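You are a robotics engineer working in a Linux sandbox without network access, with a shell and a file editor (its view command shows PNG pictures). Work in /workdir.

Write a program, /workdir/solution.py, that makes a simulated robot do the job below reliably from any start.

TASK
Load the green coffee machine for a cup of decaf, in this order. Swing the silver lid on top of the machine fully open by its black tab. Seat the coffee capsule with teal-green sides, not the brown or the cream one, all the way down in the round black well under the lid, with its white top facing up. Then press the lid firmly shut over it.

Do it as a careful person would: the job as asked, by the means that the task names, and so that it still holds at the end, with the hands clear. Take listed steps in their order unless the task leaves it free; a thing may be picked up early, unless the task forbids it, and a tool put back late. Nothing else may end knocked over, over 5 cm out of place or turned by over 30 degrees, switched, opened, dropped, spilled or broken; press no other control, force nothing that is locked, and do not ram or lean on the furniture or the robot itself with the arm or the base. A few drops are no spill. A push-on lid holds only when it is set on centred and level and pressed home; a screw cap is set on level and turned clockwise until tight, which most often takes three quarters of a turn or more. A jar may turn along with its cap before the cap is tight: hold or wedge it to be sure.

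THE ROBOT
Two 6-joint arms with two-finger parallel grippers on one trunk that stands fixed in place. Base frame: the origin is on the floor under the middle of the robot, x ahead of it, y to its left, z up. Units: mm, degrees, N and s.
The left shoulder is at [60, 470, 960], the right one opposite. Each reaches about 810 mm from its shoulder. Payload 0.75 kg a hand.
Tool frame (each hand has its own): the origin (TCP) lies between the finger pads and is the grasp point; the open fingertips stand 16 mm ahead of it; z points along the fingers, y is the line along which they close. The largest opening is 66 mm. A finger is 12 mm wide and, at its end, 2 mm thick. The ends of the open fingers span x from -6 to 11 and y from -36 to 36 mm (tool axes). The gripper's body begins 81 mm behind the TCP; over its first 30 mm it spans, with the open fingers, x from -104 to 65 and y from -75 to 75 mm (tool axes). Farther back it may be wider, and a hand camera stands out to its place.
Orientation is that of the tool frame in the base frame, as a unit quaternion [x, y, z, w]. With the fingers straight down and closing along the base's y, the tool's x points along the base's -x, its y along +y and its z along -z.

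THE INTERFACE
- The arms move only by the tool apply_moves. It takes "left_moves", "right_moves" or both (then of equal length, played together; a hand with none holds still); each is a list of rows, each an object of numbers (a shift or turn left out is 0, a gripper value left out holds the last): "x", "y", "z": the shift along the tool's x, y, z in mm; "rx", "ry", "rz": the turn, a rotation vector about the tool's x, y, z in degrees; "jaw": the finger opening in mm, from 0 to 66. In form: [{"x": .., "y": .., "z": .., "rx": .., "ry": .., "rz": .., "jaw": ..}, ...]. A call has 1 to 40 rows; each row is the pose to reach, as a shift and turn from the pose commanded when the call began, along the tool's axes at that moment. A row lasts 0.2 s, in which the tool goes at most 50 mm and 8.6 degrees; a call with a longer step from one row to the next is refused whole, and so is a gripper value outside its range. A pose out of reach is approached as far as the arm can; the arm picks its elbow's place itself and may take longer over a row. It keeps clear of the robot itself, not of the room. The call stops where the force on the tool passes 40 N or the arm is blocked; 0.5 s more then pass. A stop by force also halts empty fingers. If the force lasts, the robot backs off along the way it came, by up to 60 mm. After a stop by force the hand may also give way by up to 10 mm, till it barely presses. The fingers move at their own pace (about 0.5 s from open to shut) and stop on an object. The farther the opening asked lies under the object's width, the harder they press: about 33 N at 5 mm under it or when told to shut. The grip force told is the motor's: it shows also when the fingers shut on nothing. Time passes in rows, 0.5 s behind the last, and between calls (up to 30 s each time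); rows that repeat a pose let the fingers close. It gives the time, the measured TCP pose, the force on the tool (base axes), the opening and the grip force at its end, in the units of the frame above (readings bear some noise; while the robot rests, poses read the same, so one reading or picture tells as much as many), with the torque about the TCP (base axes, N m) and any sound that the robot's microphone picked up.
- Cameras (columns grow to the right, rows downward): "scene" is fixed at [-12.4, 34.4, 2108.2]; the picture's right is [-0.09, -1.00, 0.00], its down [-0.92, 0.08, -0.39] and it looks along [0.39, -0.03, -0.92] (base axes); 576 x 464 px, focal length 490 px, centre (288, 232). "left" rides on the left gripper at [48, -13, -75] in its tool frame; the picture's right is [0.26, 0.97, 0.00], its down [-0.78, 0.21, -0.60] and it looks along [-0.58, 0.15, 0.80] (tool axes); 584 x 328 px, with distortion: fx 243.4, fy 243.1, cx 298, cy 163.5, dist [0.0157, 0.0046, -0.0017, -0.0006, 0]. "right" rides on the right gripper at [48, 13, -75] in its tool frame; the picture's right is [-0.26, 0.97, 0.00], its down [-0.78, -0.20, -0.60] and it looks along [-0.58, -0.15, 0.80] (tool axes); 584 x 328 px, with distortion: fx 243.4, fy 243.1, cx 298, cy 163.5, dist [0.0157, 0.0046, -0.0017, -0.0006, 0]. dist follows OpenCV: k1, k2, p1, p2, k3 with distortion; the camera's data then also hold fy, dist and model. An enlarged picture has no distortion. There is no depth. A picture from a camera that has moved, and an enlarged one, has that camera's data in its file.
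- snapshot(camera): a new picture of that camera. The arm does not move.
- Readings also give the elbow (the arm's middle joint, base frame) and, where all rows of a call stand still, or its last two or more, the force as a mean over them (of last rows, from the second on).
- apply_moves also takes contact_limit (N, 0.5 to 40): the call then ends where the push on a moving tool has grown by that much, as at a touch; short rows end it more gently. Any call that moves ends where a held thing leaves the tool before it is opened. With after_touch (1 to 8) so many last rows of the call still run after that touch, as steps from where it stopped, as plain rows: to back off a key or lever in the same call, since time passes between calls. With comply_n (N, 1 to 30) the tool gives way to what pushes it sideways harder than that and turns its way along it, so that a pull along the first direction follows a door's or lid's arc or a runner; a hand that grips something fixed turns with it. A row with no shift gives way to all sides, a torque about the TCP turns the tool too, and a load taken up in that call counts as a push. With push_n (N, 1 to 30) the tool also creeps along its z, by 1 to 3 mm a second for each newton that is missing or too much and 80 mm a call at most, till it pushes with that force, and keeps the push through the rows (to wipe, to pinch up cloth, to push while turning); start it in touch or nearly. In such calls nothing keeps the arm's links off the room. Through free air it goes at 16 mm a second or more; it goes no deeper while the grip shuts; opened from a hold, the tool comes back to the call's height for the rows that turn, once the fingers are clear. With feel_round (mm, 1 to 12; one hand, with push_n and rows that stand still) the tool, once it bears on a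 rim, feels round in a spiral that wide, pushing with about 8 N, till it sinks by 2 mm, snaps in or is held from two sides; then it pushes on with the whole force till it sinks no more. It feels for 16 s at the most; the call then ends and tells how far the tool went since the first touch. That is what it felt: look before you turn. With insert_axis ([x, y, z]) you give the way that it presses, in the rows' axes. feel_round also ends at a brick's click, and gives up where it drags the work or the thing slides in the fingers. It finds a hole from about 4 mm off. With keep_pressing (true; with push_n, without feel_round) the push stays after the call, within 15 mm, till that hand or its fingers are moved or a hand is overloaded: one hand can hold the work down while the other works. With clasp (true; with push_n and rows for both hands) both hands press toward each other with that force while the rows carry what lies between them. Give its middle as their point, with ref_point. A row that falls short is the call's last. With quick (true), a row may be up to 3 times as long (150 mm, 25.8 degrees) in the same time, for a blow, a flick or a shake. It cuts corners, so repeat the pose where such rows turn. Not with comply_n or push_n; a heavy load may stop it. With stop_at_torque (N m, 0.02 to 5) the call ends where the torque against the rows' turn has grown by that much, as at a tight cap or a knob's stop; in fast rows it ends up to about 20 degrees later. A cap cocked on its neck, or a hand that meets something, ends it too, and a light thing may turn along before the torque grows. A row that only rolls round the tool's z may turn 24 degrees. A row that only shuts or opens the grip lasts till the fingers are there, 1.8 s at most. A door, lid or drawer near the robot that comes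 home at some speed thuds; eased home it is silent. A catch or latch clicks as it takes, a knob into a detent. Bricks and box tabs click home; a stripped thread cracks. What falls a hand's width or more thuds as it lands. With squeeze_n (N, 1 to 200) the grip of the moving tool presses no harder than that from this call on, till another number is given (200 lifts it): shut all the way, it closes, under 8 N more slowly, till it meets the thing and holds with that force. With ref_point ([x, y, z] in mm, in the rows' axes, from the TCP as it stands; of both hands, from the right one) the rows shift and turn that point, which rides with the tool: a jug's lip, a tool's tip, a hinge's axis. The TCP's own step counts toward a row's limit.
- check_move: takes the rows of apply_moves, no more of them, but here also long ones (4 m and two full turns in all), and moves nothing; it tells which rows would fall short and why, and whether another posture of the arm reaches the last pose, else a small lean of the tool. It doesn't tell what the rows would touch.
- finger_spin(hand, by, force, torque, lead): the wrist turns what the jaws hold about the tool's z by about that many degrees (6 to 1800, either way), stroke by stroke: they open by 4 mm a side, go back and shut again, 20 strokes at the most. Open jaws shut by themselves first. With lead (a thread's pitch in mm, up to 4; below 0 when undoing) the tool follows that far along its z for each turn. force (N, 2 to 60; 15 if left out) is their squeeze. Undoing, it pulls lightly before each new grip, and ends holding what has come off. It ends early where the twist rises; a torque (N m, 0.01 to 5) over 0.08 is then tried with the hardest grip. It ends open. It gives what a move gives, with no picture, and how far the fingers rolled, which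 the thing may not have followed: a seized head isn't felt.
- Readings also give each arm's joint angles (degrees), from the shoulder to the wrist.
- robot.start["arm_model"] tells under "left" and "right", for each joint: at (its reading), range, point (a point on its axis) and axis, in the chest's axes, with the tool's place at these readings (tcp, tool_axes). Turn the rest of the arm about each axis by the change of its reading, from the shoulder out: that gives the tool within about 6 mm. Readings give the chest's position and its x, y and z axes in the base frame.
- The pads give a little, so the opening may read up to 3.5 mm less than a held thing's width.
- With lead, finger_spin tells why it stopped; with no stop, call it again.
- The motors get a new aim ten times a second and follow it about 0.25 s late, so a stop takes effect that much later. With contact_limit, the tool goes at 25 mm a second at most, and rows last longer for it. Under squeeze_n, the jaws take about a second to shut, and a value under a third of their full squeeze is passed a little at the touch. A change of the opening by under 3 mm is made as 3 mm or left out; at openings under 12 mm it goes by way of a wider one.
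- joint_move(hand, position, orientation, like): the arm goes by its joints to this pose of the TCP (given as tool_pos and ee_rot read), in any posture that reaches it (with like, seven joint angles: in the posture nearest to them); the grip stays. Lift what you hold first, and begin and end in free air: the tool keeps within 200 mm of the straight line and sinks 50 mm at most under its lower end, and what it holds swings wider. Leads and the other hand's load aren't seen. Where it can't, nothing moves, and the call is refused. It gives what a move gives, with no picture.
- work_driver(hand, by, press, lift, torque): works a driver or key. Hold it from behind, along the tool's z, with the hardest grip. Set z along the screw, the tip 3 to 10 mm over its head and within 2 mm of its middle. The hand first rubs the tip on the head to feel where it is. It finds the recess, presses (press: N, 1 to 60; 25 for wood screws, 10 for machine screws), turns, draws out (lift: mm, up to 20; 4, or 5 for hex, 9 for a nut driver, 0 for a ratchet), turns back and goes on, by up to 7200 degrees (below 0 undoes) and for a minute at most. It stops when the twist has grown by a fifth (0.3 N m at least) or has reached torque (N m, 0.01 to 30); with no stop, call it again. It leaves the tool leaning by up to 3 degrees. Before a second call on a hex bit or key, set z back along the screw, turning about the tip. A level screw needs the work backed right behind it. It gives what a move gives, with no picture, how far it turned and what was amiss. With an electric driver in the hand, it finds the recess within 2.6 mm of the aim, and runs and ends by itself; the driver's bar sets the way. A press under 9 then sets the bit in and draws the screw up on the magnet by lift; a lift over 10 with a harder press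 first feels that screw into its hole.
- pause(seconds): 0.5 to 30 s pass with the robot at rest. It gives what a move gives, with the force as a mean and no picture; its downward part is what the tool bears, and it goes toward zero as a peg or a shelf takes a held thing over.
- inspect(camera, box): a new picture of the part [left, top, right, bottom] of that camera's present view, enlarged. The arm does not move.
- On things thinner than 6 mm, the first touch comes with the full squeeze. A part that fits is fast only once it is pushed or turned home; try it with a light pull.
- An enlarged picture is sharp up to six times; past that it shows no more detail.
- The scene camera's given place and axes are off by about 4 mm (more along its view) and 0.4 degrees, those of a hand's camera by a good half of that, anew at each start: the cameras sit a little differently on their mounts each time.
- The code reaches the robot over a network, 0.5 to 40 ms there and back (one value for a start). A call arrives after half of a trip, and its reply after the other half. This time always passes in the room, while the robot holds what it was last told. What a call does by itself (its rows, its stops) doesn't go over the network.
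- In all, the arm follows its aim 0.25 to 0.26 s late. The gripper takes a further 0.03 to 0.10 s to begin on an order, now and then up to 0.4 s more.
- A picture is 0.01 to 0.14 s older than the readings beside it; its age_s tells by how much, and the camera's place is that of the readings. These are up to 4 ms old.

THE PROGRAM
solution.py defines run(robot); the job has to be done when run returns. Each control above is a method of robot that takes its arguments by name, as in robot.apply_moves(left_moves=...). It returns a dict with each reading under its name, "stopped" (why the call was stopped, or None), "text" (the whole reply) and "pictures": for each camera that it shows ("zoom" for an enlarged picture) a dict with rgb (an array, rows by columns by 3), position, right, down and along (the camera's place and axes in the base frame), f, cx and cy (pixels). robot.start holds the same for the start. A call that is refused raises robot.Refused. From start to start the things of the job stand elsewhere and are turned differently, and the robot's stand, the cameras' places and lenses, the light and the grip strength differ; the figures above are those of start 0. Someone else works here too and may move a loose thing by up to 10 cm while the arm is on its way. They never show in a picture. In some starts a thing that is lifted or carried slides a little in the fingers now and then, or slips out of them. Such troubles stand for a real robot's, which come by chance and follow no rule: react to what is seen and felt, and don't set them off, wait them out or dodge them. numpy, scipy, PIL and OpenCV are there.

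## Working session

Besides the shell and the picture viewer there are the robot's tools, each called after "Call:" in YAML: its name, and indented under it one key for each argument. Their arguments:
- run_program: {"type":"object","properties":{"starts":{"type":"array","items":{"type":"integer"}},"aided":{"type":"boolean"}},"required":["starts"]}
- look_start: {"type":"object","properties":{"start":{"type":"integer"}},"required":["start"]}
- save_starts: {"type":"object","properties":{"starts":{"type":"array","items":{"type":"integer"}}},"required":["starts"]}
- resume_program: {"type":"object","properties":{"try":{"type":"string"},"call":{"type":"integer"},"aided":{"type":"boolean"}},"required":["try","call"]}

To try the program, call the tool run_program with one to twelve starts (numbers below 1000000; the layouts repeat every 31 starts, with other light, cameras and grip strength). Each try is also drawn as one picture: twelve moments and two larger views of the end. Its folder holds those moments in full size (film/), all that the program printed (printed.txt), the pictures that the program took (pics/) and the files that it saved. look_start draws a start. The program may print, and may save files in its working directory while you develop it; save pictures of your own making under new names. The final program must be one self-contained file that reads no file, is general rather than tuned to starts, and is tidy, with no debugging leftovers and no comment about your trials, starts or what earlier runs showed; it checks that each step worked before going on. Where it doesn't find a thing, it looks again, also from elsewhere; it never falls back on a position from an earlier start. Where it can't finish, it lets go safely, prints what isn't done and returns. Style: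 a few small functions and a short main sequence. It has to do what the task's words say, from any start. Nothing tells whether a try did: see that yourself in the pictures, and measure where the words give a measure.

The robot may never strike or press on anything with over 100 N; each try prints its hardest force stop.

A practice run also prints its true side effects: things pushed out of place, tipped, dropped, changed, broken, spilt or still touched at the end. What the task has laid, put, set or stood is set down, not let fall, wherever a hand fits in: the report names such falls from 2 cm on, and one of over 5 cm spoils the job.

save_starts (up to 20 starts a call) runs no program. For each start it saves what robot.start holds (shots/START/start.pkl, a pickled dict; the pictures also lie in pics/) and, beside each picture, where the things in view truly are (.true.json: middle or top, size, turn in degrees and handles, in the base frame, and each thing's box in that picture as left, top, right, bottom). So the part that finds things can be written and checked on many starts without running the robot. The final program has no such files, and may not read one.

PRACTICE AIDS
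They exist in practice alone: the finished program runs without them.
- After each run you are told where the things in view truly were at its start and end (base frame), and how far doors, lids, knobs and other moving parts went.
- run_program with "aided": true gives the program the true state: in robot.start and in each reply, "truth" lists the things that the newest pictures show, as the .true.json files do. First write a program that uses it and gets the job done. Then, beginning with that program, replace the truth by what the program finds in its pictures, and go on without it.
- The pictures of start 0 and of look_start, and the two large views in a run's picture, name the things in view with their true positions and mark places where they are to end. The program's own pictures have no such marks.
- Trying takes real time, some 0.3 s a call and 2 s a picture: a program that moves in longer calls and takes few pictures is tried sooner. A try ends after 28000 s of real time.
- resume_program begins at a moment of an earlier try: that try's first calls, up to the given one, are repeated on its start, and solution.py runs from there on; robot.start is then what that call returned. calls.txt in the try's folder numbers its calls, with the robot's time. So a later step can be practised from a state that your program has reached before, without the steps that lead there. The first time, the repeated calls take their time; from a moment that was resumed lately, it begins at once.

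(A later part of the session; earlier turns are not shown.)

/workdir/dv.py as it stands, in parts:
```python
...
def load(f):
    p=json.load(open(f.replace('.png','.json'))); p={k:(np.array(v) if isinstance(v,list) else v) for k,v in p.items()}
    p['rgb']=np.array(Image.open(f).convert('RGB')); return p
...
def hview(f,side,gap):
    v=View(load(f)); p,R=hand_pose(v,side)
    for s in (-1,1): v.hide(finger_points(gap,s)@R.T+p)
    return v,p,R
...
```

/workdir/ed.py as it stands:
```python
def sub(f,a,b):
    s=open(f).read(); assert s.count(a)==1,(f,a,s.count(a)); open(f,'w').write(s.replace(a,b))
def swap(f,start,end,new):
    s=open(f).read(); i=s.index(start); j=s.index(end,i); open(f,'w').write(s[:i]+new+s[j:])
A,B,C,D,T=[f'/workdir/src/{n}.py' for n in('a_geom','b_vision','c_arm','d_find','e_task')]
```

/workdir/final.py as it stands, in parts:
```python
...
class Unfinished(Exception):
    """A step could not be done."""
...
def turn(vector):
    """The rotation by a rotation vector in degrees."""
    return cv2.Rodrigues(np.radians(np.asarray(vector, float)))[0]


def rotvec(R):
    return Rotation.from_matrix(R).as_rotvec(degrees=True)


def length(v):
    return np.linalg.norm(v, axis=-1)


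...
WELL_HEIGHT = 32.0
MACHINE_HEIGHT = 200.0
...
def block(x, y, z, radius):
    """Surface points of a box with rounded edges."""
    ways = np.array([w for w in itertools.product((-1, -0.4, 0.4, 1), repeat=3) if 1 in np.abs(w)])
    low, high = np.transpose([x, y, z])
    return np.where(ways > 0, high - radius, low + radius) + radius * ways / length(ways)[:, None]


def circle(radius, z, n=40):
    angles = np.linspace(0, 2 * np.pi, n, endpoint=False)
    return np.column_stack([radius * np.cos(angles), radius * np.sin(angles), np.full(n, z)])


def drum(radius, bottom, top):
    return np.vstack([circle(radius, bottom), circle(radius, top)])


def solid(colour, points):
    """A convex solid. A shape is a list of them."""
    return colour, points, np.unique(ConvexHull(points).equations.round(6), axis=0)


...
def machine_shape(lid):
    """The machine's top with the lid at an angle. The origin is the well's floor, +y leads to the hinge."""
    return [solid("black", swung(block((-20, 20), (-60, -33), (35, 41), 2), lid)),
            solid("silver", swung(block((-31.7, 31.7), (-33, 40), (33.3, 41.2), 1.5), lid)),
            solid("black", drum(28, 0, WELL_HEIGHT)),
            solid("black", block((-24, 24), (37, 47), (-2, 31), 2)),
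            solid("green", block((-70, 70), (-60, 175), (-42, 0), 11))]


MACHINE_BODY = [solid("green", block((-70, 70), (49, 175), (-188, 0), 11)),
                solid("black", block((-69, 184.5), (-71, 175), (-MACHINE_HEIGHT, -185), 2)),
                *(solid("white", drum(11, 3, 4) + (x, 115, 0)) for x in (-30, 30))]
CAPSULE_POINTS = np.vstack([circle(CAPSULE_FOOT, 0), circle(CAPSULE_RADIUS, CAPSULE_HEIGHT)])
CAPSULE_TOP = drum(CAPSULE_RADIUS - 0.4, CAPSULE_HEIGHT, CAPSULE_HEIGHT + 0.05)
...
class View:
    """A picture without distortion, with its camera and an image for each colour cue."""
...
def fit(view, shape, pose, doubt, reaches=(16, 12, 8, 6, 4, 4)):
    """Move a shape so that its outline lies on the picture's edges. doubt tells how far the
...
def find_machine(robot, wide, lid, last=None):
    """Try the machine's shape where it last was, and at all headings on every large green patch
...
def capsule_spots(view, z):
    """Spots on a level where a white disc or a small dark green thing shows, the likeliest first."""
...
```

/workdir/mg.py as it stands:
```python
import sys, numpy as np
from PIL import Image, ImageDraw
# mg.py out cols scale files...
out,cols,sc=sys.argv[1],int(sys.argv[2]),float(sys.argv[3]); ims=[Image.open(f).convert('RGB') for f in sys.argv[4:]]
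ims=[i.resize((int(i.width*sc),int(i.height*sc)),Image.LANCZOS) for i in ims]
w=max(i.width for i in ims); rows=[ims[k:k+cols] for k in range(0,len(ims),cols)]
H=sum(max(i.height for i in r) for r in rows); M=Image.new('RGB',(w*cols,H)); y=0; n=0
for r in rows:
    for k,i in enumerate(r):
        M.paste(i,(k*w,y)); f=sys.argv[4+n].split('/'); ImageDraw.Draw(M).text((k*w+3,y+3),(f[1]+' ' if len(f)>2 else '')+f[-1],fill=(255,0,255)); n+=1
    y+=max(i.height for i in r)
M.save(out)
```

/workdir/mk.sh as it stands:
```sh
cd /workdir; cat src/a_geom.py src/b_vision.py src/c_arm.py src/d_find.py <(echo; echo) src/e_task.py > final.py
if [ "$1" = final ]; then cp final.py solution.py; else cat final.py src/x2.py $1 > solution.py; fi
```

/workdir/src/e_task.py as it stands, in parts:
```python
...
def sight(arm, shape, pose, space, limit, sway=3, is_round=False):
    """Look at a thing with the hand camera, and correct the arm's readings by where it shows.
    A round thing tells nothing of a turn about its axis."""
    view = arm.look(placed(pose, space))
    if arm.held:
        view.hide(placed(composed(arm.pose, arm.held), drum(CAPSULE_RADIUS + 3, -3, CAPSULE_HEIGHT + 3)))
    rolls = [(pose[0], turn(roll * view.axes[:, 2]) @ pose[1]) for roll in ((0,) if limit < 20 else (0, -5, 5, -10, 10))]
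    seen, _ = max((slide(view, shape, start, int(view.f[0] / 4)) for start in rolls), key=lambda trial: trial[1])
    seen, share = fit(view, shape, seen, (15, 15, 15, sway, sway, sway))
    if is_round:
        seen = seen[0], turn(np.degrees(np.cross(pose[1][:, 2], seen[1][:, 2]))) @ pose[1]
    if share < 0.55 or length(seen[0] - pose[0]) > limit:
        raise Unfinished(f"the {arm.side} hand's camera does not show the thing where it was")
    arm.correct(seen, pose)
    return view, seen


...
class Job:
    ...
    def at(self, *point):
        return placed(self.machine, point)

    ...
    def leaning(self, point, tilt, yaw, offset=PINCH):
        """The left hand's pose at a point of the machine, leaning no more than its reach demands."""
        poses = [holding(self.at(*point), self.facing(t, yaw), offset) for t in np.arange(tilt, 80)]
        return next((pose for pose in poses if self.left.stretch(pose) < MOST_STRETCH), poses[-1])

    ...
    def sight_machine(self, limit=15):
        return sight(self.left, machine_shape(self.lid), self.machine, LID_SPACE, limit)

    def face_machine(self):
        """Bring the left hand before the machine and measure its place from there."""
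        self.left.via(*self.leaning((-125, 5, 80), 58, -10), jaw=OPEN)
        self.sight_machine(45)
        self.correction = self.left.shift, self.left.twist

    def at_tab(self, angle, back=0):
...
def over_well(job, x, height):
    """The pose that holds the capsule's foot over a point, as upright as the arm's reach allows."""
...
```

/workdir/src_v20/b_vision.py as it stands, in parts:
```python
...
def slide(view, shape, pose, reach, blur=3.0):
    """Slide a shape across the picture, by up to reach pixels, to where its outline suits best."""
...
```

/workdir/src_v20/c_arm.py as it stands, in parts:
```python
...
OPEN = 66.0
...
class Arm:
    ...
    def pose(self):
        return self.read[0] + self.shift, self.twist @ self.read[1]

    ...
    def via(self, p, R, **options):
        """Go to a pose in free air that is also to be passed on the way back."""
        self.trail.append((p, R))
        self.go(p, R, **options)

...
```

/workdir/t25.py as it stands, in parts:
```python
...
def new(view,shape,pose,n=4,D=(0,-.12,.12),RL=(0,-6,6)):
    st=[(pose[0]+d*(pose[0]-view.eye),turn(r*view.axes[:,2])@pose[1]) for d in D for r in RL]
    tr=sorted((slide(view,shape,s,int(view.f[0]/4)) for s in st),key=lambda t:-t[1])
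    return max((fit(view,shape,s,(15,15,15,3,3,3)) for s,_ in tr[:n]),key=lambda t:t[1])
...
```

View /workdir/v/a.png

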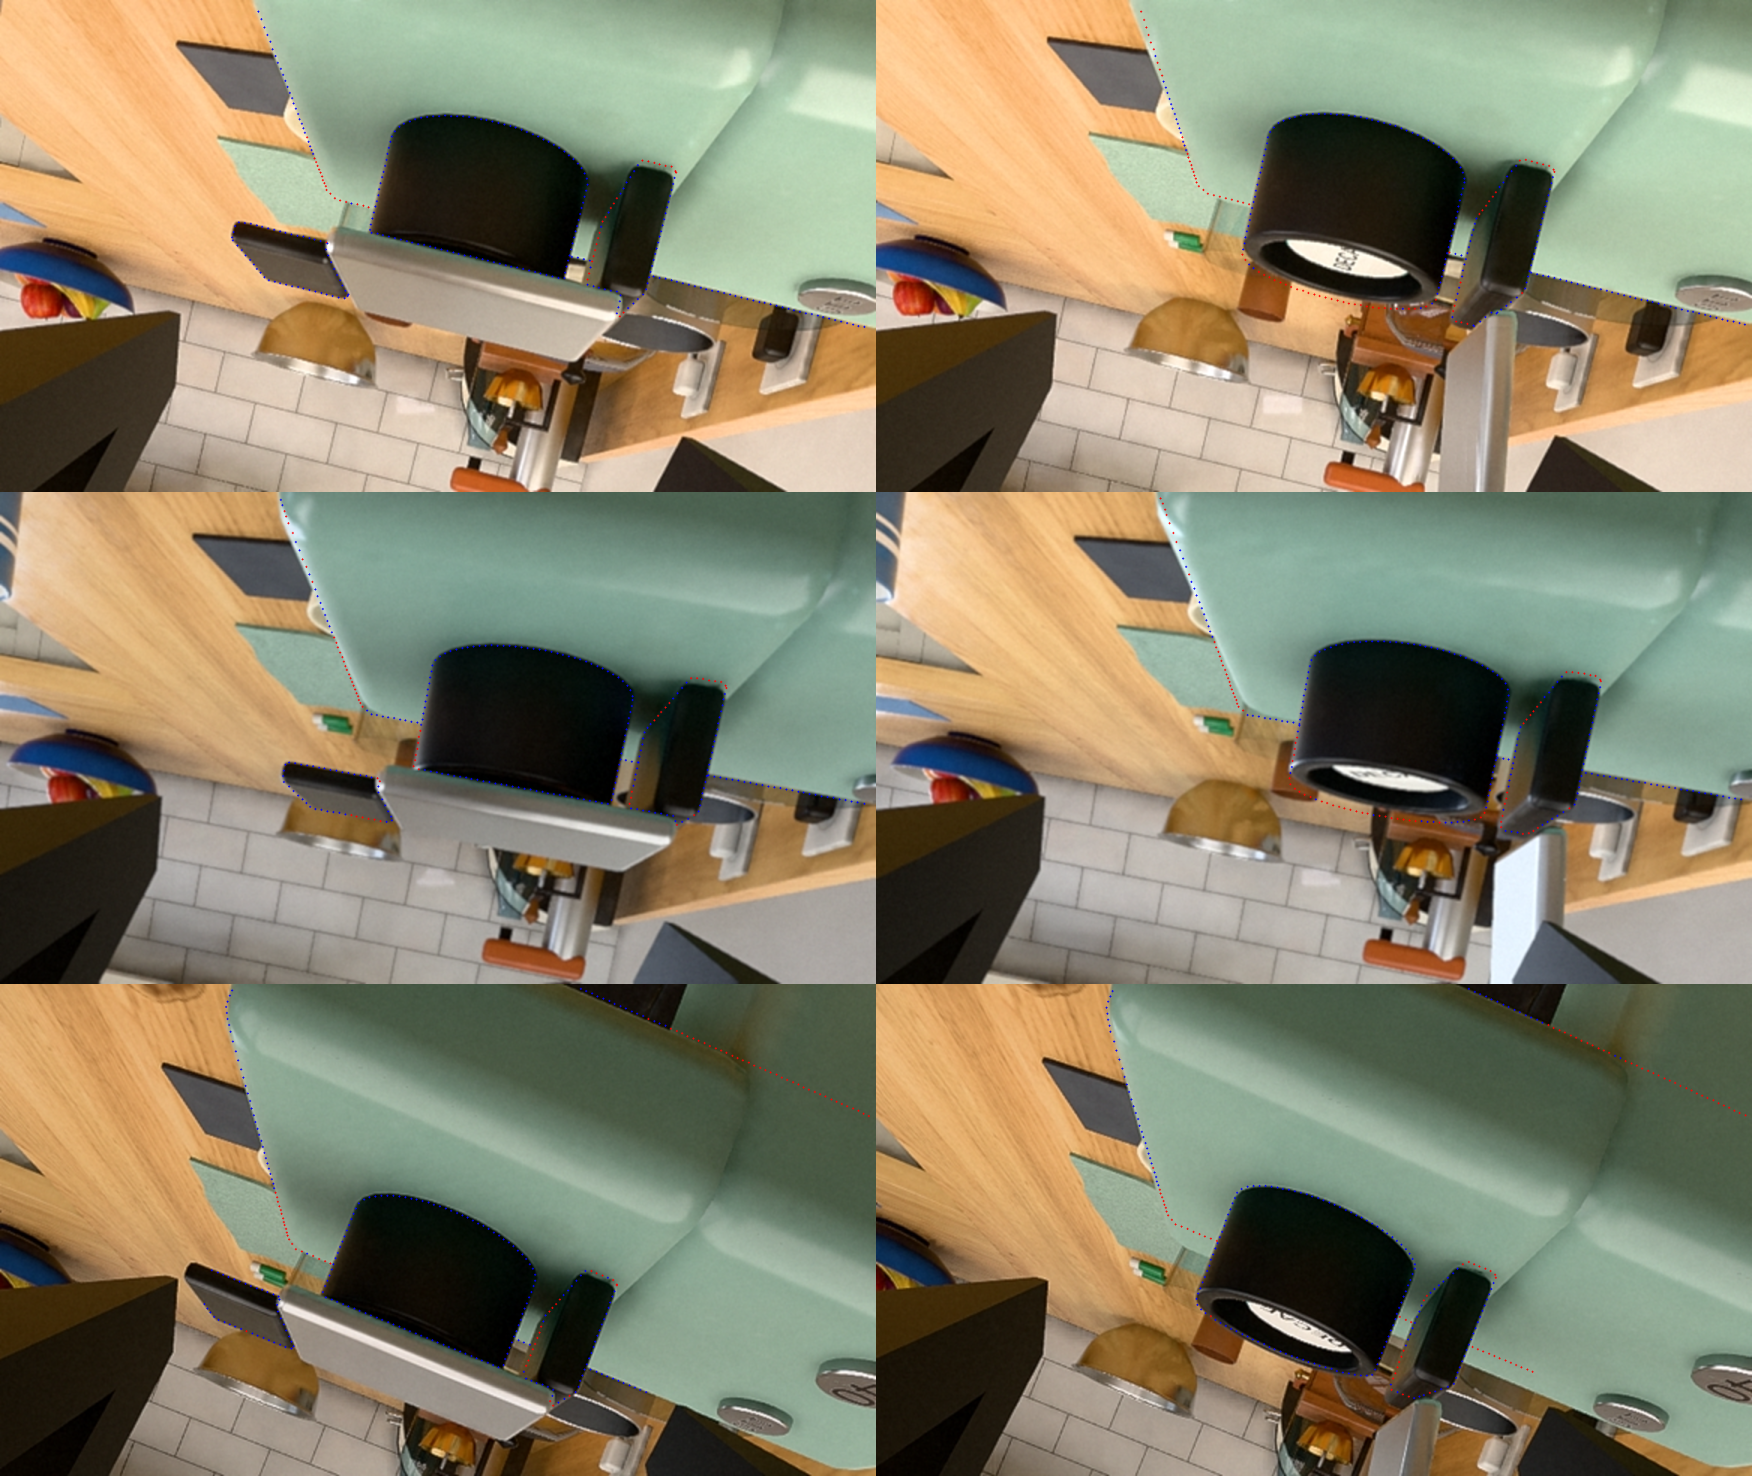

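```bash
cd /workdir && cat > t27.py <<'E'
from t25 import *
def shp(lid,wh=32,wr=28,hb=-2,ht=31,hx=24,body=False,bev=0,fy=-60,gx=70):
    well=drum(wr,0,wh) if not bev else np.vstack([circle(wr,0),circle(wr,wh-bev),circle(wr-bev,wh)])
    return machine_shape(lid)[:2]+[solid("black",well),solid("black",block((-hx,hx),(37,47),(hb,ht),2)),solid("green",block((-gx,gx),(fy,175),(-42,0),11))]+(MACHINE_BODY[:1] if body else [])
V={'base':{},'hb0':dict(hb=0,body=True),'hb0 31':dict(hb=0,body=True,wh=31),'hb0 30':dict(hb=0,body=True,wh=30),'bev':dict(hb=0,body=True,bev=1.5),'31 bev':dict(hb=0,body=True,wh=31,bev=1),'31 ht30':dict(hb=0,body=True,wh=31,ht=30),'31 fy':dict(hb=0,body=True,wh=31,fy=-61),'31 fy59':dict(hb=0,body=True,wh=31,fy=-59),'31 hx':dict(hb=0,body=True,wh=31,hx=22),'31 hb-1':dict(hb=-1,body=True,wh=31)}
def one(c):
    run,call,p,yaw,lid=c
    view,_,_=hview(pk.pic(run,call),'left',66); ref,sh=new(view,machine_shape(lid),(p,turn(yaw*Z)))
    return [lid>50]+[fit(view,shp(lid,**k),(ref[0],turn(yaw*Z) if length(rotvec(ref[1]))>9 else ref[1]),(15,15,15,3,3,3))[1] for k in V.values()]
if __name__=='__main__':
    R=np.array(Pool(2).map(one,cases))
    for i,k in enumerate(V): print(k,[(round(R[R[:,0]==o,i+1].mean(),3),round(R[R[:,0]==o,i+1].min(),2)) for o in (0,1)])
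E
OMP_NUM_THREADS=1 OPENBLAS_NUM_THREADS=1 timeout 560 python3 t27.py | sed 's/np.float64//g'
```

```text
base [((0.838), (0.38)), ((0.738), (0.33))]
hb0 [((0.856), (0.44)), ((0.745), (0.41))]
hb0 31 [((0.855), (0.42)), ((0.79), (0.37))]
hb0 30 [((0.856), (0.42)), ((0.82), (0.39))]
bev [((0.856), (0.42)), ((0.761), (0.42))]
31 bev [((0.855), (0.4)), ((0.805), (0.39))]
31 ht30 [((0.854), (0.42)), ((0.781), (0.38))]
31 fy [((0.855), (0.37)), ((0.799), (0.35))]
31 fy59 [((0.846), (0.4)), ((0.777), (0.4))]
31 hx [((0.834), (0.38)), ((0.76), (0.38))]
31 hb-1 [((0.86), (0.39)), ((0.8), (0.37))]
```

```bash
cd /workdir && python3 - <<'E'
import re
s=open('t27.py').read()
i=s.index("V={"); j=s.index("\n",i)
s=s[:i]+"B0=dict(hb=-1,body=True,wh=30)\nV={str(k):{**B0,**k} for k in [{},dict(wh=29),dict(wh=30.5,bev=1),dict(bev=1),dict(wr=27.5),dict(wr=28.5),dict(fy=-61),dict(fy=-62),dict(hx=25),dict(hx=26),dict(ht=32),dict(gx=72),dict(gx=68)]}"+s[j:]
s=s.replace("(ref[0],turn(yaw*Z) if length(rotvec(ref[1]))>9 else ref[1])","ref")
open('t27.py','w').write(s)
E
OMP_NUM_THREADS=1 OPENBLAS_NUM_THREADS=1 timeout 560 python3 t27.py | sed 's/np.float64//g'; grep -n WELL_HEIGHT src/*.py
```

```text
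{} [((0.876), (0.79)), ((0.841), (0.74))]
{'wh': 29} [((0.876), (0.79)), ((0.848), (0.76))]
{'wh': 30.5, 'bev': 1} [((0.876), (0.79)), ((0.838), (0.74))]
{'bev': 1} [((0.875), (0.79)), ((0.845), (0.75))]
{'wr': 27.5} [((0.866), (0.8)), ((0.837), (0.72))]
{'wr': 28.5} [((0.88), (0.79)), ((0.833), (0.72))]
{'fy': -61} [((0.875), (0.81)), ((0.85), (0.78))]
{'fy': -62} [((0.85), (0.79)), ((0.835), (0.76))]
{'hx': 25} [((0.866), (0.78)), ((0.838), (0.74))]
{'hx': 26} [((0.863), (0.78)), ((0.833), (0.72))]
{'ht': 32} [((0.873), (0.79)), ((0.851), (0.78))]
{'gx': 72} [((0.874), (0.8)), ((0.844), (0.76))]
{'gx': 68} [((0.871), (0.79)), ((0.834), (0.72))]
src/a_geom.py:78:WELL_HEIGHT = 32.0
src/a_geom.py:113:            solid("black", drum(28, 0, WELL_HEIGHT)),
src/e_task.py:337:    above, R = over_well(job, 0, WELL_HEIGHT + 6)
src/e_task.py:338:    low = np.array([*above[:2], holding(job.at(0, 0, WELL_HEIGHT + 4), R)[0][2]])
src/x3.py:25:        above, R = over_well(job, 0, WELL_HEIGHT + 6)
src/x3.py:27:        low = np.array([*above[:2], holding(job.at(0, 0, WELL_HEIGHT + 6), R)[0][2]])
```

```bash
cd /workdir && cat > p2.py <<'E'
from ed import *
sub(A,"WELL_HEIGHT = 32.0","WELL_HEIGHT = 30.0")
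sub(A,"""            solid("black", block((-24, 24), (37, 47), (-2, 31), 2)),
            solid("green", block((-70, 70), (-60, 175), (-42, 0), 11))]


MACHINE_BODY = [solid("green", block((-70, 70), (49, 175), (-188, 0), 11)),
                solid("black", block((-69, 184.5), (-71, 175), (-MACHINE_HEIGHT, -185), 2)),
                *(solid("white", drum(11, 3, 4) + (x, 115, 0)) for x in (-30, 30))]
""","""            solid("black", block((-24, 24), (37, 47), (-1, 31.5), 2)),
            solid("green", block((-70, 70), (-60.5, 175), (-42, 0), 11)),
            solid("green", block((-70, 70), (49, 175), (-188, 0), 11))]


BASE_AND_KEYS = [solid("black", block((-69, 184.5), (-71, 175), (-MACHINE_HEIGHT, -185), 2)),
                 *(solid("white", drum(11, 3, 4) + (x, 115, 0)) for x in (-30, 30))]
""")
sub(A,'"""The machine\'s top with the lid','"""The machine with its lid')
s=open(D).read().replace("MACHINE_BODY","BASE_AND_KEYS"); open(D,'w').write(s)
sub(T,"over_well(job, 0, WELL_HEIGHT + 6)","over_well(job, 0, WELL_HEIGHT + 7)")
sub(T,"job.at(0, 0, WELL_HEIGHT + 4)","job.at(0, 0, WELL_HEIGHT + 5)")
sub(T,"""    rolls = [(pose[0], turn(roll * view.axes[:, 2]) @ pose[1]) for roll in ((0,) if limit < 20 else (0, -5, 5, -10, 10))]
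    seen, _ = max((slide(view, shape, start, int(view.f[0] / 4)) for start in rolls), key=lambda trial: trial[1])
    seen, share = fit(view, shape, seen, (15, 15, 15, sway, sway, sway))
""","""    starts = [(pose[0] + farther * (pose[0] - view.eye), turn(roll * view.axes[:, 2]) @ pose[1])
              for farther in (0, -0.12, 0.12) for roll in (0, -6, 6)]
    seen, share = best_fit(view, shape, starts if limit > 20 else [pose], int(view.f[0] / 4), (15, 15, 15, *[sway] * 3))
""")
s=open(B).read().rstrip('\n')+'''


def best_fit(view, shape, starts, reach, *options):
    """Slide a shape from several poses, fit the most promising ones, and give the best."""
    trials = sorted((slide(view, shape, start, reach) for start in starts), key=lambda trial: -trial[1])
    return max((fit(view, shape, pose, *options) for pose, _ in trials[:4]), key=lambda trial: trial[1])


'''
open(B,'w').write(s)
sub(T,'''        """Bring the left hand before the machine and measure its place from there."""
        self.left.via(*self.leaning((-125, 5, 80), 58, -10), jaw=OPEN)
        self.sight_machine(45)
        self.correction = self.left.shift, self.left.twist
''','''        """Bring the left hand before the machine and measure its place, from another spot if need be."""
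        for point in ((-125, 5, 80), (-140, -15, 55), (-115, 15, 55)):
            self.left.via(*self.leaning(point, 58, -10), jaw=OPEN)
            with contextlib.suppress(Unfinished):
                self.sight_machine(50)
                self.correction = self.left.shift, self.left.twist
                return
        raise Unfinished("the left hand's camera does not show the machine")
''')
E
python3 p2.py; tail -c 900 src/b_vision.py; head -3 src/c_arm.py; ls t*.py | xargs grep -l "find_machine\|examine" 
```

```text
ns(np.cross(axis, points - p)) for axis in np.eye(3))]
        J = np.transpose([((view.pixels(points + 0.01 * m) - px) * out).sum(1) * 100 for m in motions])
        back, step = np.r_[pose[0] - p, rotvec(pose[1] @ R.T)], np.zeros(6)
        for _ in range(5):
            weight = clear / 9 / (1 + (3 * (miss - J @ step) / reach) ** 2)
            step = np.linalg.solve(J.T * weight @ J + np.diag(firm), J.T @ (weight * miss) + firm * back)
        p, R = p + step[:3], turn(step[3:]) @ R
    return (p, R), agreement(view, shape, (p, R))


def best_fit(view, shape, starts, reach, *options):
    """Slide a shape from several poses, fit the most promising ones, and give the best."""
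    trials = sorted((slide(view, shape, start, reach) for start in starts), key=lambda trial: -trial[1])
    return max((fit(view, shape, pose, *options) for pose, _ in trials[:4]), key=lambda trial: trial[1])


# ---------------------------------------------------------------- the arms

OPEN = 66.0
t12.py
t14.py
```

```bash
cd /workdir && cat t14.py; ls shots | wc -l; ls shots | tr '\n' ' '; sed -i 's/MACHINE_BODY/BASE_AND_KEYS/g' t1[24].py
```

```text
exec(open('dv.py').read())
import time
ims=[]
for s in range(31):
    d=pickle.load(open(f'shots/{s}/start.pkl','rb')); v=View(d['pictures']['scene']); T={x['name']:x for x in json.load(open(f'shots/{s}/pics/000_scene.true.json'))['things']}
    W=np.array(T['coffee machine capsule well']['top']); C=np.array(T['decaf coffee capsule']['centre'])
    class Rb:
        start=d
        def snapshot(s,camera): return d
        def inspect(s,camera,box): return {'pictures':{'zoom':d['pictures']['scene']}}
    t0=time.time(); M=find_machine(Rb(),0); t1=time.time()
    S=np.array(capsule_spots(v,M[0][2]-200)); near=S[length(S-W+[0,200,200])<450]
    print(s,M[0]-W,round(rotvec(M[1])[2],1),'%.1fs'%(t1-t0),len(S),len(near),'rank',length(near-C).argmin(),(near[length(near-C).argmin()]-C)[:2])
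    if s%3==0:
        b=bareness(v,M); im=np.array([[b(placed(M,[[x,y,-200]])) for y in range(150,-500,-5)] for x in range(260,-260,-5)]); ims.append(np.pad(np.kron(im,np.ones((2,2)))*255,2,constant_values=128))
ims.append(ims[0]*0)
Image.fromarray(np.vstack([np.hstack(ims[:6]),np.hstack(ims[6:])]).astype(np.uint8)).save('v/a.png')
31
0 1 10 11 12 13 14 15 16 17 18 19 2 20 21 22 23 24 25 26 27 28 29 3 30 4 5 6 7 8 9 
```

Call:
save_starts:
  starts: [500,501,502,503,504,505,506,507,508,509,510,511,512,513,514,515,516,517,518,519]

```text
shots/500: start.pkl, pics/000_scene.true.json, pics/000_right.true.json, pics/000_left.true.json
shots/501: start.pkl, pics/000_scene.true.json, pics/000_right.true.json, pics/000_left.true.json
shots/502: start.pkl, pics/000_scene.true.json, pics/000_right.true.json, pics/000_left.true.json
shots/503: start.pkl, pics/000_scene.true.json, pics/000_right.true.json, pics/000_left.true.json
shots/504: start.pkl, pics/000_scene.true.json, pics/000_right.true.json, pics/000_left.true.json
shots/505: start.pkl, pics/000_scene.true.json, pics/000_right.true.json, pics/000_left.true.json
shots/506: start.pkl, pics/000_scene.true.json, pics/000_right.true.json, pics/000_left.true.json
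shots/507: start.pkl, pics/000_scene.true.json, pics/000_right.true.json, pics/000_left.true.json
shots/508: start.pkl, pics/000_scene.true.json, pics/000_right.true.json, pics/000_left.true.json
shots/509: start.pkl, pics/000_scene.true.json, pics/000_right.true.json, pics/000_left.true.json
shots/510: start.pkl, pics/000_scene.true.json, pics/000_right.true.json, pics/000_left.true.json
shots/511: start.pkl, pics/000_scene.true.json, pics/000_right.true.json, pics/000_left.true.json
shots/512: start.pkl, pics/000_scene.true.json, pics/000_right.true.json, pics/000_left.true.json
shots/513: start.pkl, pics/000_scene.true.json, pics/000_right.true.json, pics/000_left.true.json
shots/514: start.pkl, pics/000_scene.true.json, pics/000_right.true.json, pics/000_left.true.json
shots/515: start.pkl, pics/000_scene.true.json, pics/000_right.true.json, pics/000_left.true.json
shots/516: start.pkl, pics/000_scene.true.json, pics/000_right.true.json, pics/000_left.true.json
shots/517: start.pkl, pics/000_scene.true.json, pics/000_right.true.json, pics/000_left.true.json
shots/518: start.pkl, pics/000_scene.true.json, pics/000_right.true.json, pics/000_left.true.json
shots/519: start.pkl, pics/000_scene.true.json, pics/000_right.true.json, pics/000_left.true.json
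```

Call:
save_starts:
  starts: [520,521,522,523,524,525,526,527,528,529,530,531,532,533,534,535,536,537,538,539]

```text
shots/520: start.pkl, pics/000_scene.true.json, pics/000_right.true.json, pics/000_left.true.json
shots/521: start.pkl, pics/000_scene.true.json, pics/000_right.true.json, pics/000_left.true.json
shots/522: start.pkl, pics/000_scene.true.json, pics/000_right.true.json, pics/000_left.true.json
shots/523: start.pkl, pics/000_scene.true.json, pics/000_right.true.json, pics/000_left.true.json
shots/524: start.pkl, pics/000_scene.true.json, pics/000_right.true.json, pics/000_left.true.json
shots/525: start.pkl, pics/000_scene.true.json, pics/000_right.true.json, pics/000_left.true.json
shots/526: start.pkl, pics/000_scene.true.json, pics/000_right.true.json, pics/000_left.true.json
shots/527: start.pkl, pics/000_scene.true.json, pics/000_right.true.json, pics/000_left.true.json
shots/528: start.pkl, pics/000_scene.true.json, pics/000_right.true.json, pics/000_left.true.json
shots/529: start.pkl, pics/000_scene.true.json, pics/000_right.true.json, pics/000_left.true.json
shots/530: start.pkl, pics/000_scene.true.json, pics/000_right.true.json, pics/000_left.true.json
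shots/531: start.pkl, pics/000_scene.true.json, pics/000_right.true.json, pics/000_left.true.json
shots/532: start.pkl, pics/000_scene.true.json, pics/000_right.true.json, pics/000_left.true.json
shots/533: start.pkl, pics/000_scene.true.json, pics/000_right.true.json, pics/000_left.true.json
shots/534: start.pkl, pics/000_scene.true.json, pics/000_right.true.json, pics/000_left.true.json
shots/535: start.pkl, pics/000_scene.true.json, pics/000_right.true.json, pics/000_left.true.json
shots/536: start.pkl, pics/000_scene.true.json, pics/000_right.true.json, pics/000_left.true.json
shots/537: start.pkl, pics/000_scene.true.json, pics/000_right.true.json, pics/000_left.true.json
shots/538: start.pkl, pics/000_scene.true.json, pics/000_right.true.json, pics/000_left.true.json
shots/539: start.pkl, pics/000_scene.true.json, pics/000_right.true.json, pics/000_left.true.json
```

```bash
cd /workdir && cat > t28.py <<'E'
from dv import *
import os,time
from multiprocessing import Pool
cv2.setNumThreads(1)
def one(s):
    d=pickle.load(open(f'shots/{s}/start.pkl','rb')); v=View(d['pictures']['scene']); T={x['name']:x for x in json.load(open(f'shots/{s}/pics/000_scene.true.json'))['things']}
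    W=np.array(T['coffee machine capsule well']['top']); C=T.get('decaf coffee capsule'); n=[0]
    class Rb:
        start=d
        def snapshot(s,camera): return d
        def inspect(s,camera,box): n[0]+=1; return {'pictures':{'zoom':d['pictures']['scene']}}
    M=find_machine(Rb(),v,0)
    if not M: return f'{s} NO MACHINE'
    if not C: return f'{s} capsule not in view'
    C=np.array(C['centre']); S=np.array(capsule_spots(v,M[0][2]-200)); near=S[length(S-W+[0,200,200])<450]; k=length(near-C).argmin()
    return f"{s} n{n[0]} {(M[0]-W).round()} {rotvec(M[1])[2]:.0f} rank {k}/{len(near)} d {length((near[k]-C)[:2]):.0f}"
if __name__=='__main__':
    R=Pool(2).map(one,sorted(map(int,os.listdir('shots'))))
    for i in range(0,len(R),3): print(' | '.join(R[i:i+3]))
E
OMP_NUM_THREADS=1 OPENBLAS_NUM_THREADS=1 timeout 570 python3 t28.py
```

```text
0 n1 [ 5. -4. -5.] 0 rank 0/17 d 10 | 1 n1 [ 9. -8. -5.] -0 rank 0/17 d 14 | 2 n1 [2. 2. 2.] -0 rank 0/23 d 3
3 n1 [ 11. -12.  -1.] -0 rank 0/28 d 23 | 4 n1 [-1.  1. -0.] -0 rank 0/25 d 3 | 5 n1 [-2. -9. 12.] -0 rank 0/20 d 9
6 n1 [-5.  4. 10.] 0 rank 0/23 d 6 | 7 n1 [-2.  6.  6.] 0 rank 0/28 d 6 | 8 n1 [-1.  4. -1.] 0 rank 0/22 d 1
9 n1 [-3.  6. -2.] 0 rank 0/21 d 4 | 10 n1 [-1. -1. -3.] -0 rank 0/26 d 2 | 11 n1 [-3. -2.  2.] -0 rank 0/20 d 3
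12 n1 [-0. 13. -3.] 0 rank 0/23 d 14 | 13 n1 [-6. -4. 11.] 0 rank 0/14 d 5 | 14 n1 [ 3. -3. -2.] -0 rank 0/22 d 5
15 n1 [-5. -2.  9.] 0 rank 0/19 d 5 | 16 n1 [-0.  4.  5.] -0 rank 0/28 d 6 | 17 n1 [1. 3. 6.] -0 rank 0/24 d 5
18 n1 [ 1. -2. -0.] -0 rank 0/14 d 4 | 19 n1 [12. -6. -2.] -1 rank 0/25 d 12 | 20 n1 [ -9. -12.   1.] 0 rank 0/19 d 19
21 n1 [-4. -2. -2.] -0 rank 0/11 d 3 | 22 n1 [ 1. -8. -5.] -0 rank 0/25 d 12 | 23 n1 [-0.  4. -1.] 0 rank 0/22 d 6
24 n1 [ 6. -7. -1.] 0 rank 0/19 d 12 | 25 n1 [ 2. -5. -3.] -0 rank 0/16 d 7 | 26 n1 [ 1. -2. -1.] -0 rank 0/24 d 2
27 n1 [ 2.  3. -2.] -0 rank 0/20 d 4 | 28 n1 [4. 4. 2.] -0 rank 0/15 d 8 | 29 n1 [-10.  -3.   1.] -0 rank 0/21 d 11
30 n1 [ 5.  4. -2.] -0 rank 0/22 d 7 | 500 n1 [-0.  1. -1.] -0 rank 0/19 d 3 | 501 n1 [-2.  1. -2.] 0 rank 0/16 d 0
502 n1 [0. 1. 9.] -0 rank 0/21 d 2 | 503 n1 [ 5. -2.  3.] -0 rank 0/21 d 7 | 504 n1 [ 4. -4.  4.] -0 rank 0/18 d 8
505 n1 [-0. -3. -4.] 0 rank 0/20 d 7 | 506 n1 [-15.  -6.   0.] -0 rank 0/26 d 21 | 507 n1 [ 6. -4. -9.] -0 rank 0/22 d 9
508 n1 [-1.  9.  7.] 0 rank 0/30 d 8 | 509 n1 [ 1. -2.  4.] -0 rank 0/30 d 5 | 510 n1 [9. 7. 1.] -0 rank 0/20 d 11
511 n1 [-1. -9. -2.] -0 rank 0/17 d 11 | 512 n1 [3. 2. 1.] -0 rank 0/15 d 1 | 513 n1 [ 4. -7. -3.] -0 rank 0/22 d 9
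514 n1 [ 5. -9. -3.] -1 rank 0/25 d 10 | 515 n1 [-7.  1. 10.] -0 rank 0/23 d 9 | 516 n1 [10. -4. -5.] -0 rank 0/8 d 13
517 n1 [ 1. -5. -1.] -0 rank 0/18 d 6 | 518 n1 [-5.  5.  0.] 1 rank 0/16 d 5 | 519 n1 [ 4. -4. -6.] 0 rank 0/16 d 11
520 n1 [-3. -5. -3.] -0 rank 0/20 d 7 | 521 n1 [ 6.  6. -1.] -0 rank 0/16 d 6 | 522 n1 [  6.   4. -21.] 0 rank 0/24 d 8
523 n1 [-12. -11.   4.] 0 rank 1/20 d 17 | 524 n1 [-6. -2.  4.] 0 rank 0/21 d 5 | 525 n1 [-10.   4.  -6.] 1 rank 0/28 d 8
526 n1 [-1.  2. -5.] -0 rank 0/28 d 1 | 527 n1 [2. 0. 1.] -0 rank 0/15 d 3 | 528 n1 [ 5. -0. -4.] 0 rank 22/28 d 2
529 n1 [ 8. -3.  9.] -0 rank 0/25 d 10 | 530 n1 [ 0.  5. -0.] 0 rank 0/28 d 6 | 531 n1 [-10.  -1.   1.] 0 rank 0/23 d 11
532 n1 [-10. -13.  -4.] 0 rank 0/24 d 20 | 533 n1 [4. 7. 2.] 0 rank 0/20 d 9 | 534 n1 [-0. -0. -6.] -0 rank 0/23 d 2
535 n1 [-8. -3.  7.] -0 rank 0/26 d 9 | 536 n1 [ 4. -7.  6.] 0 rank 0/20 d 13 | 537 n1 [ 6. -7.  3.] -0 rank 0/20 d 13
538 n1 [13.  2. -3.] -0 rank 0/23 d 16 | 539 n1 [ 4. -3. -4.] -0 rank 0/19 d 7
```

```bash
cd /workdir && python3 - <<'E'
import numpy as np,glob
from PIL import Image
R=[]
for s in range(500,540):
    a=np.array(Image.open(f'shots/{s}/pics/000_scene.png').convert('RGB')).reshape(-1,3); R.append((a.mean(),s,a.mean(0).round()))
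R.sort(); print([(round(m),s) for m,s,_ in R[:4]+R[-4:]])
open('v/l.txt','w').write(' '.join(f'shots/{s}/pics/000_scene.png' for s in [528,523,522,R[0][1],R[1][1],R[-1][1]]))
E
python3 mg.py v/a.png 3 1.0 $(cat v/l.txt)
```

```text
[(97, 504), (99, 507), (104, 510), (111, 530), (138, 529), (141, 532), (146, 519), (152, 528)]
```

View /workdir/v/a.png

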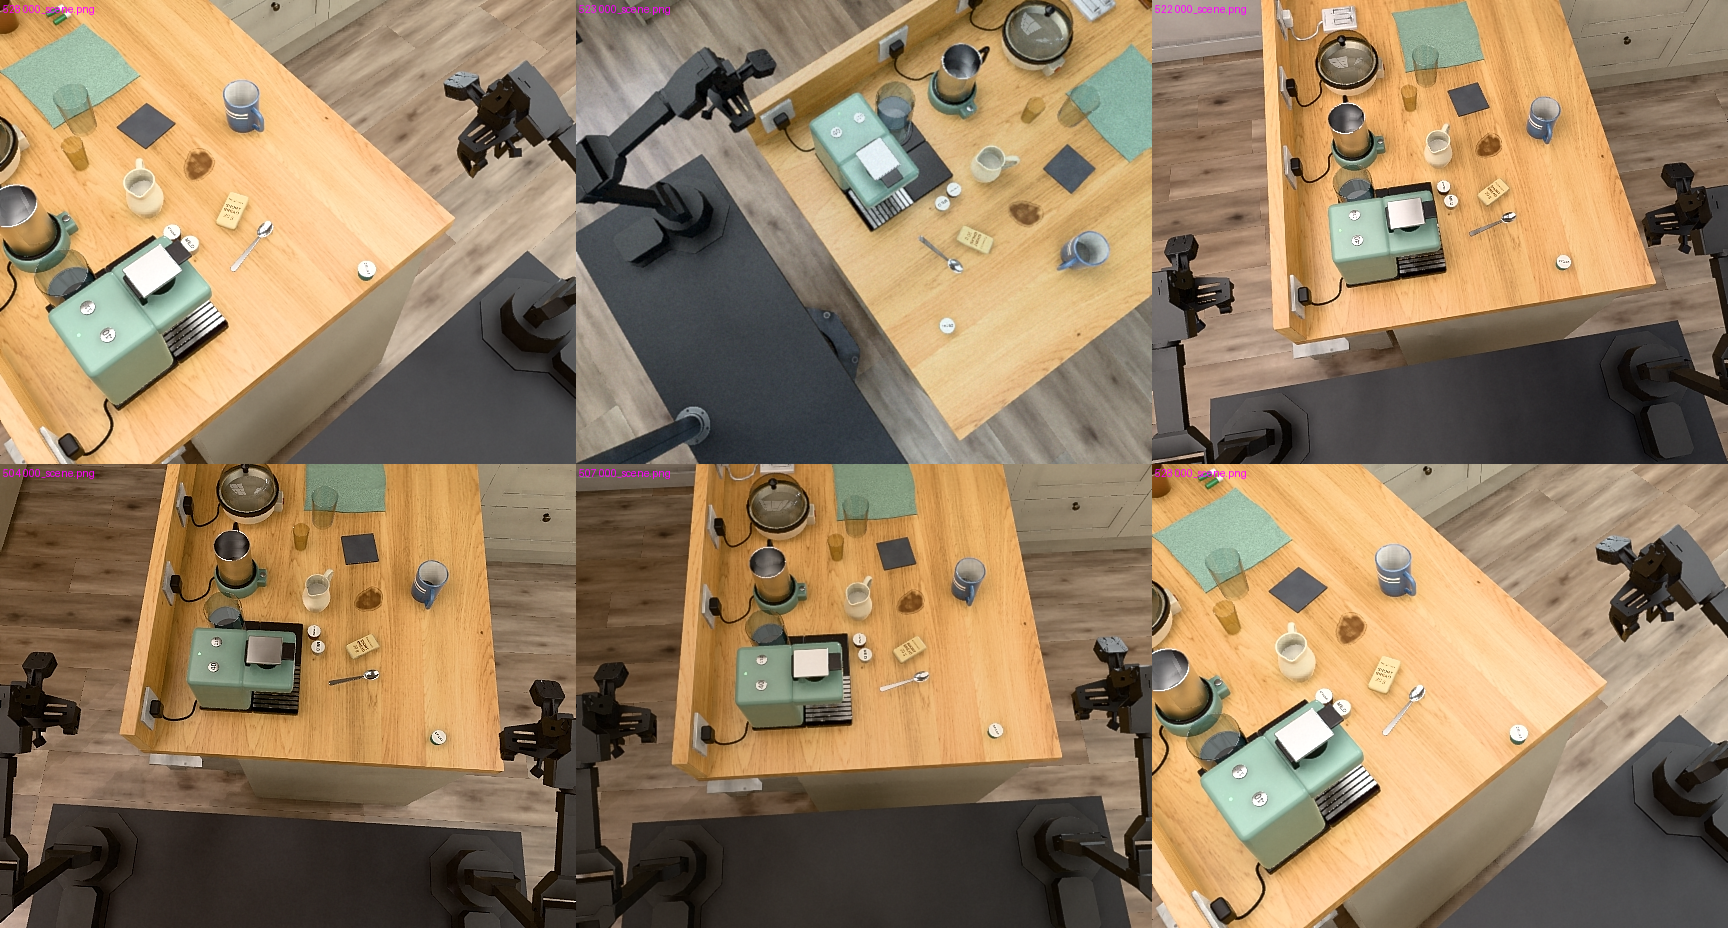

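```bash
cd /workdir && bash mk.sh && python3 -c "import solution"
```

```text
(no output)
```

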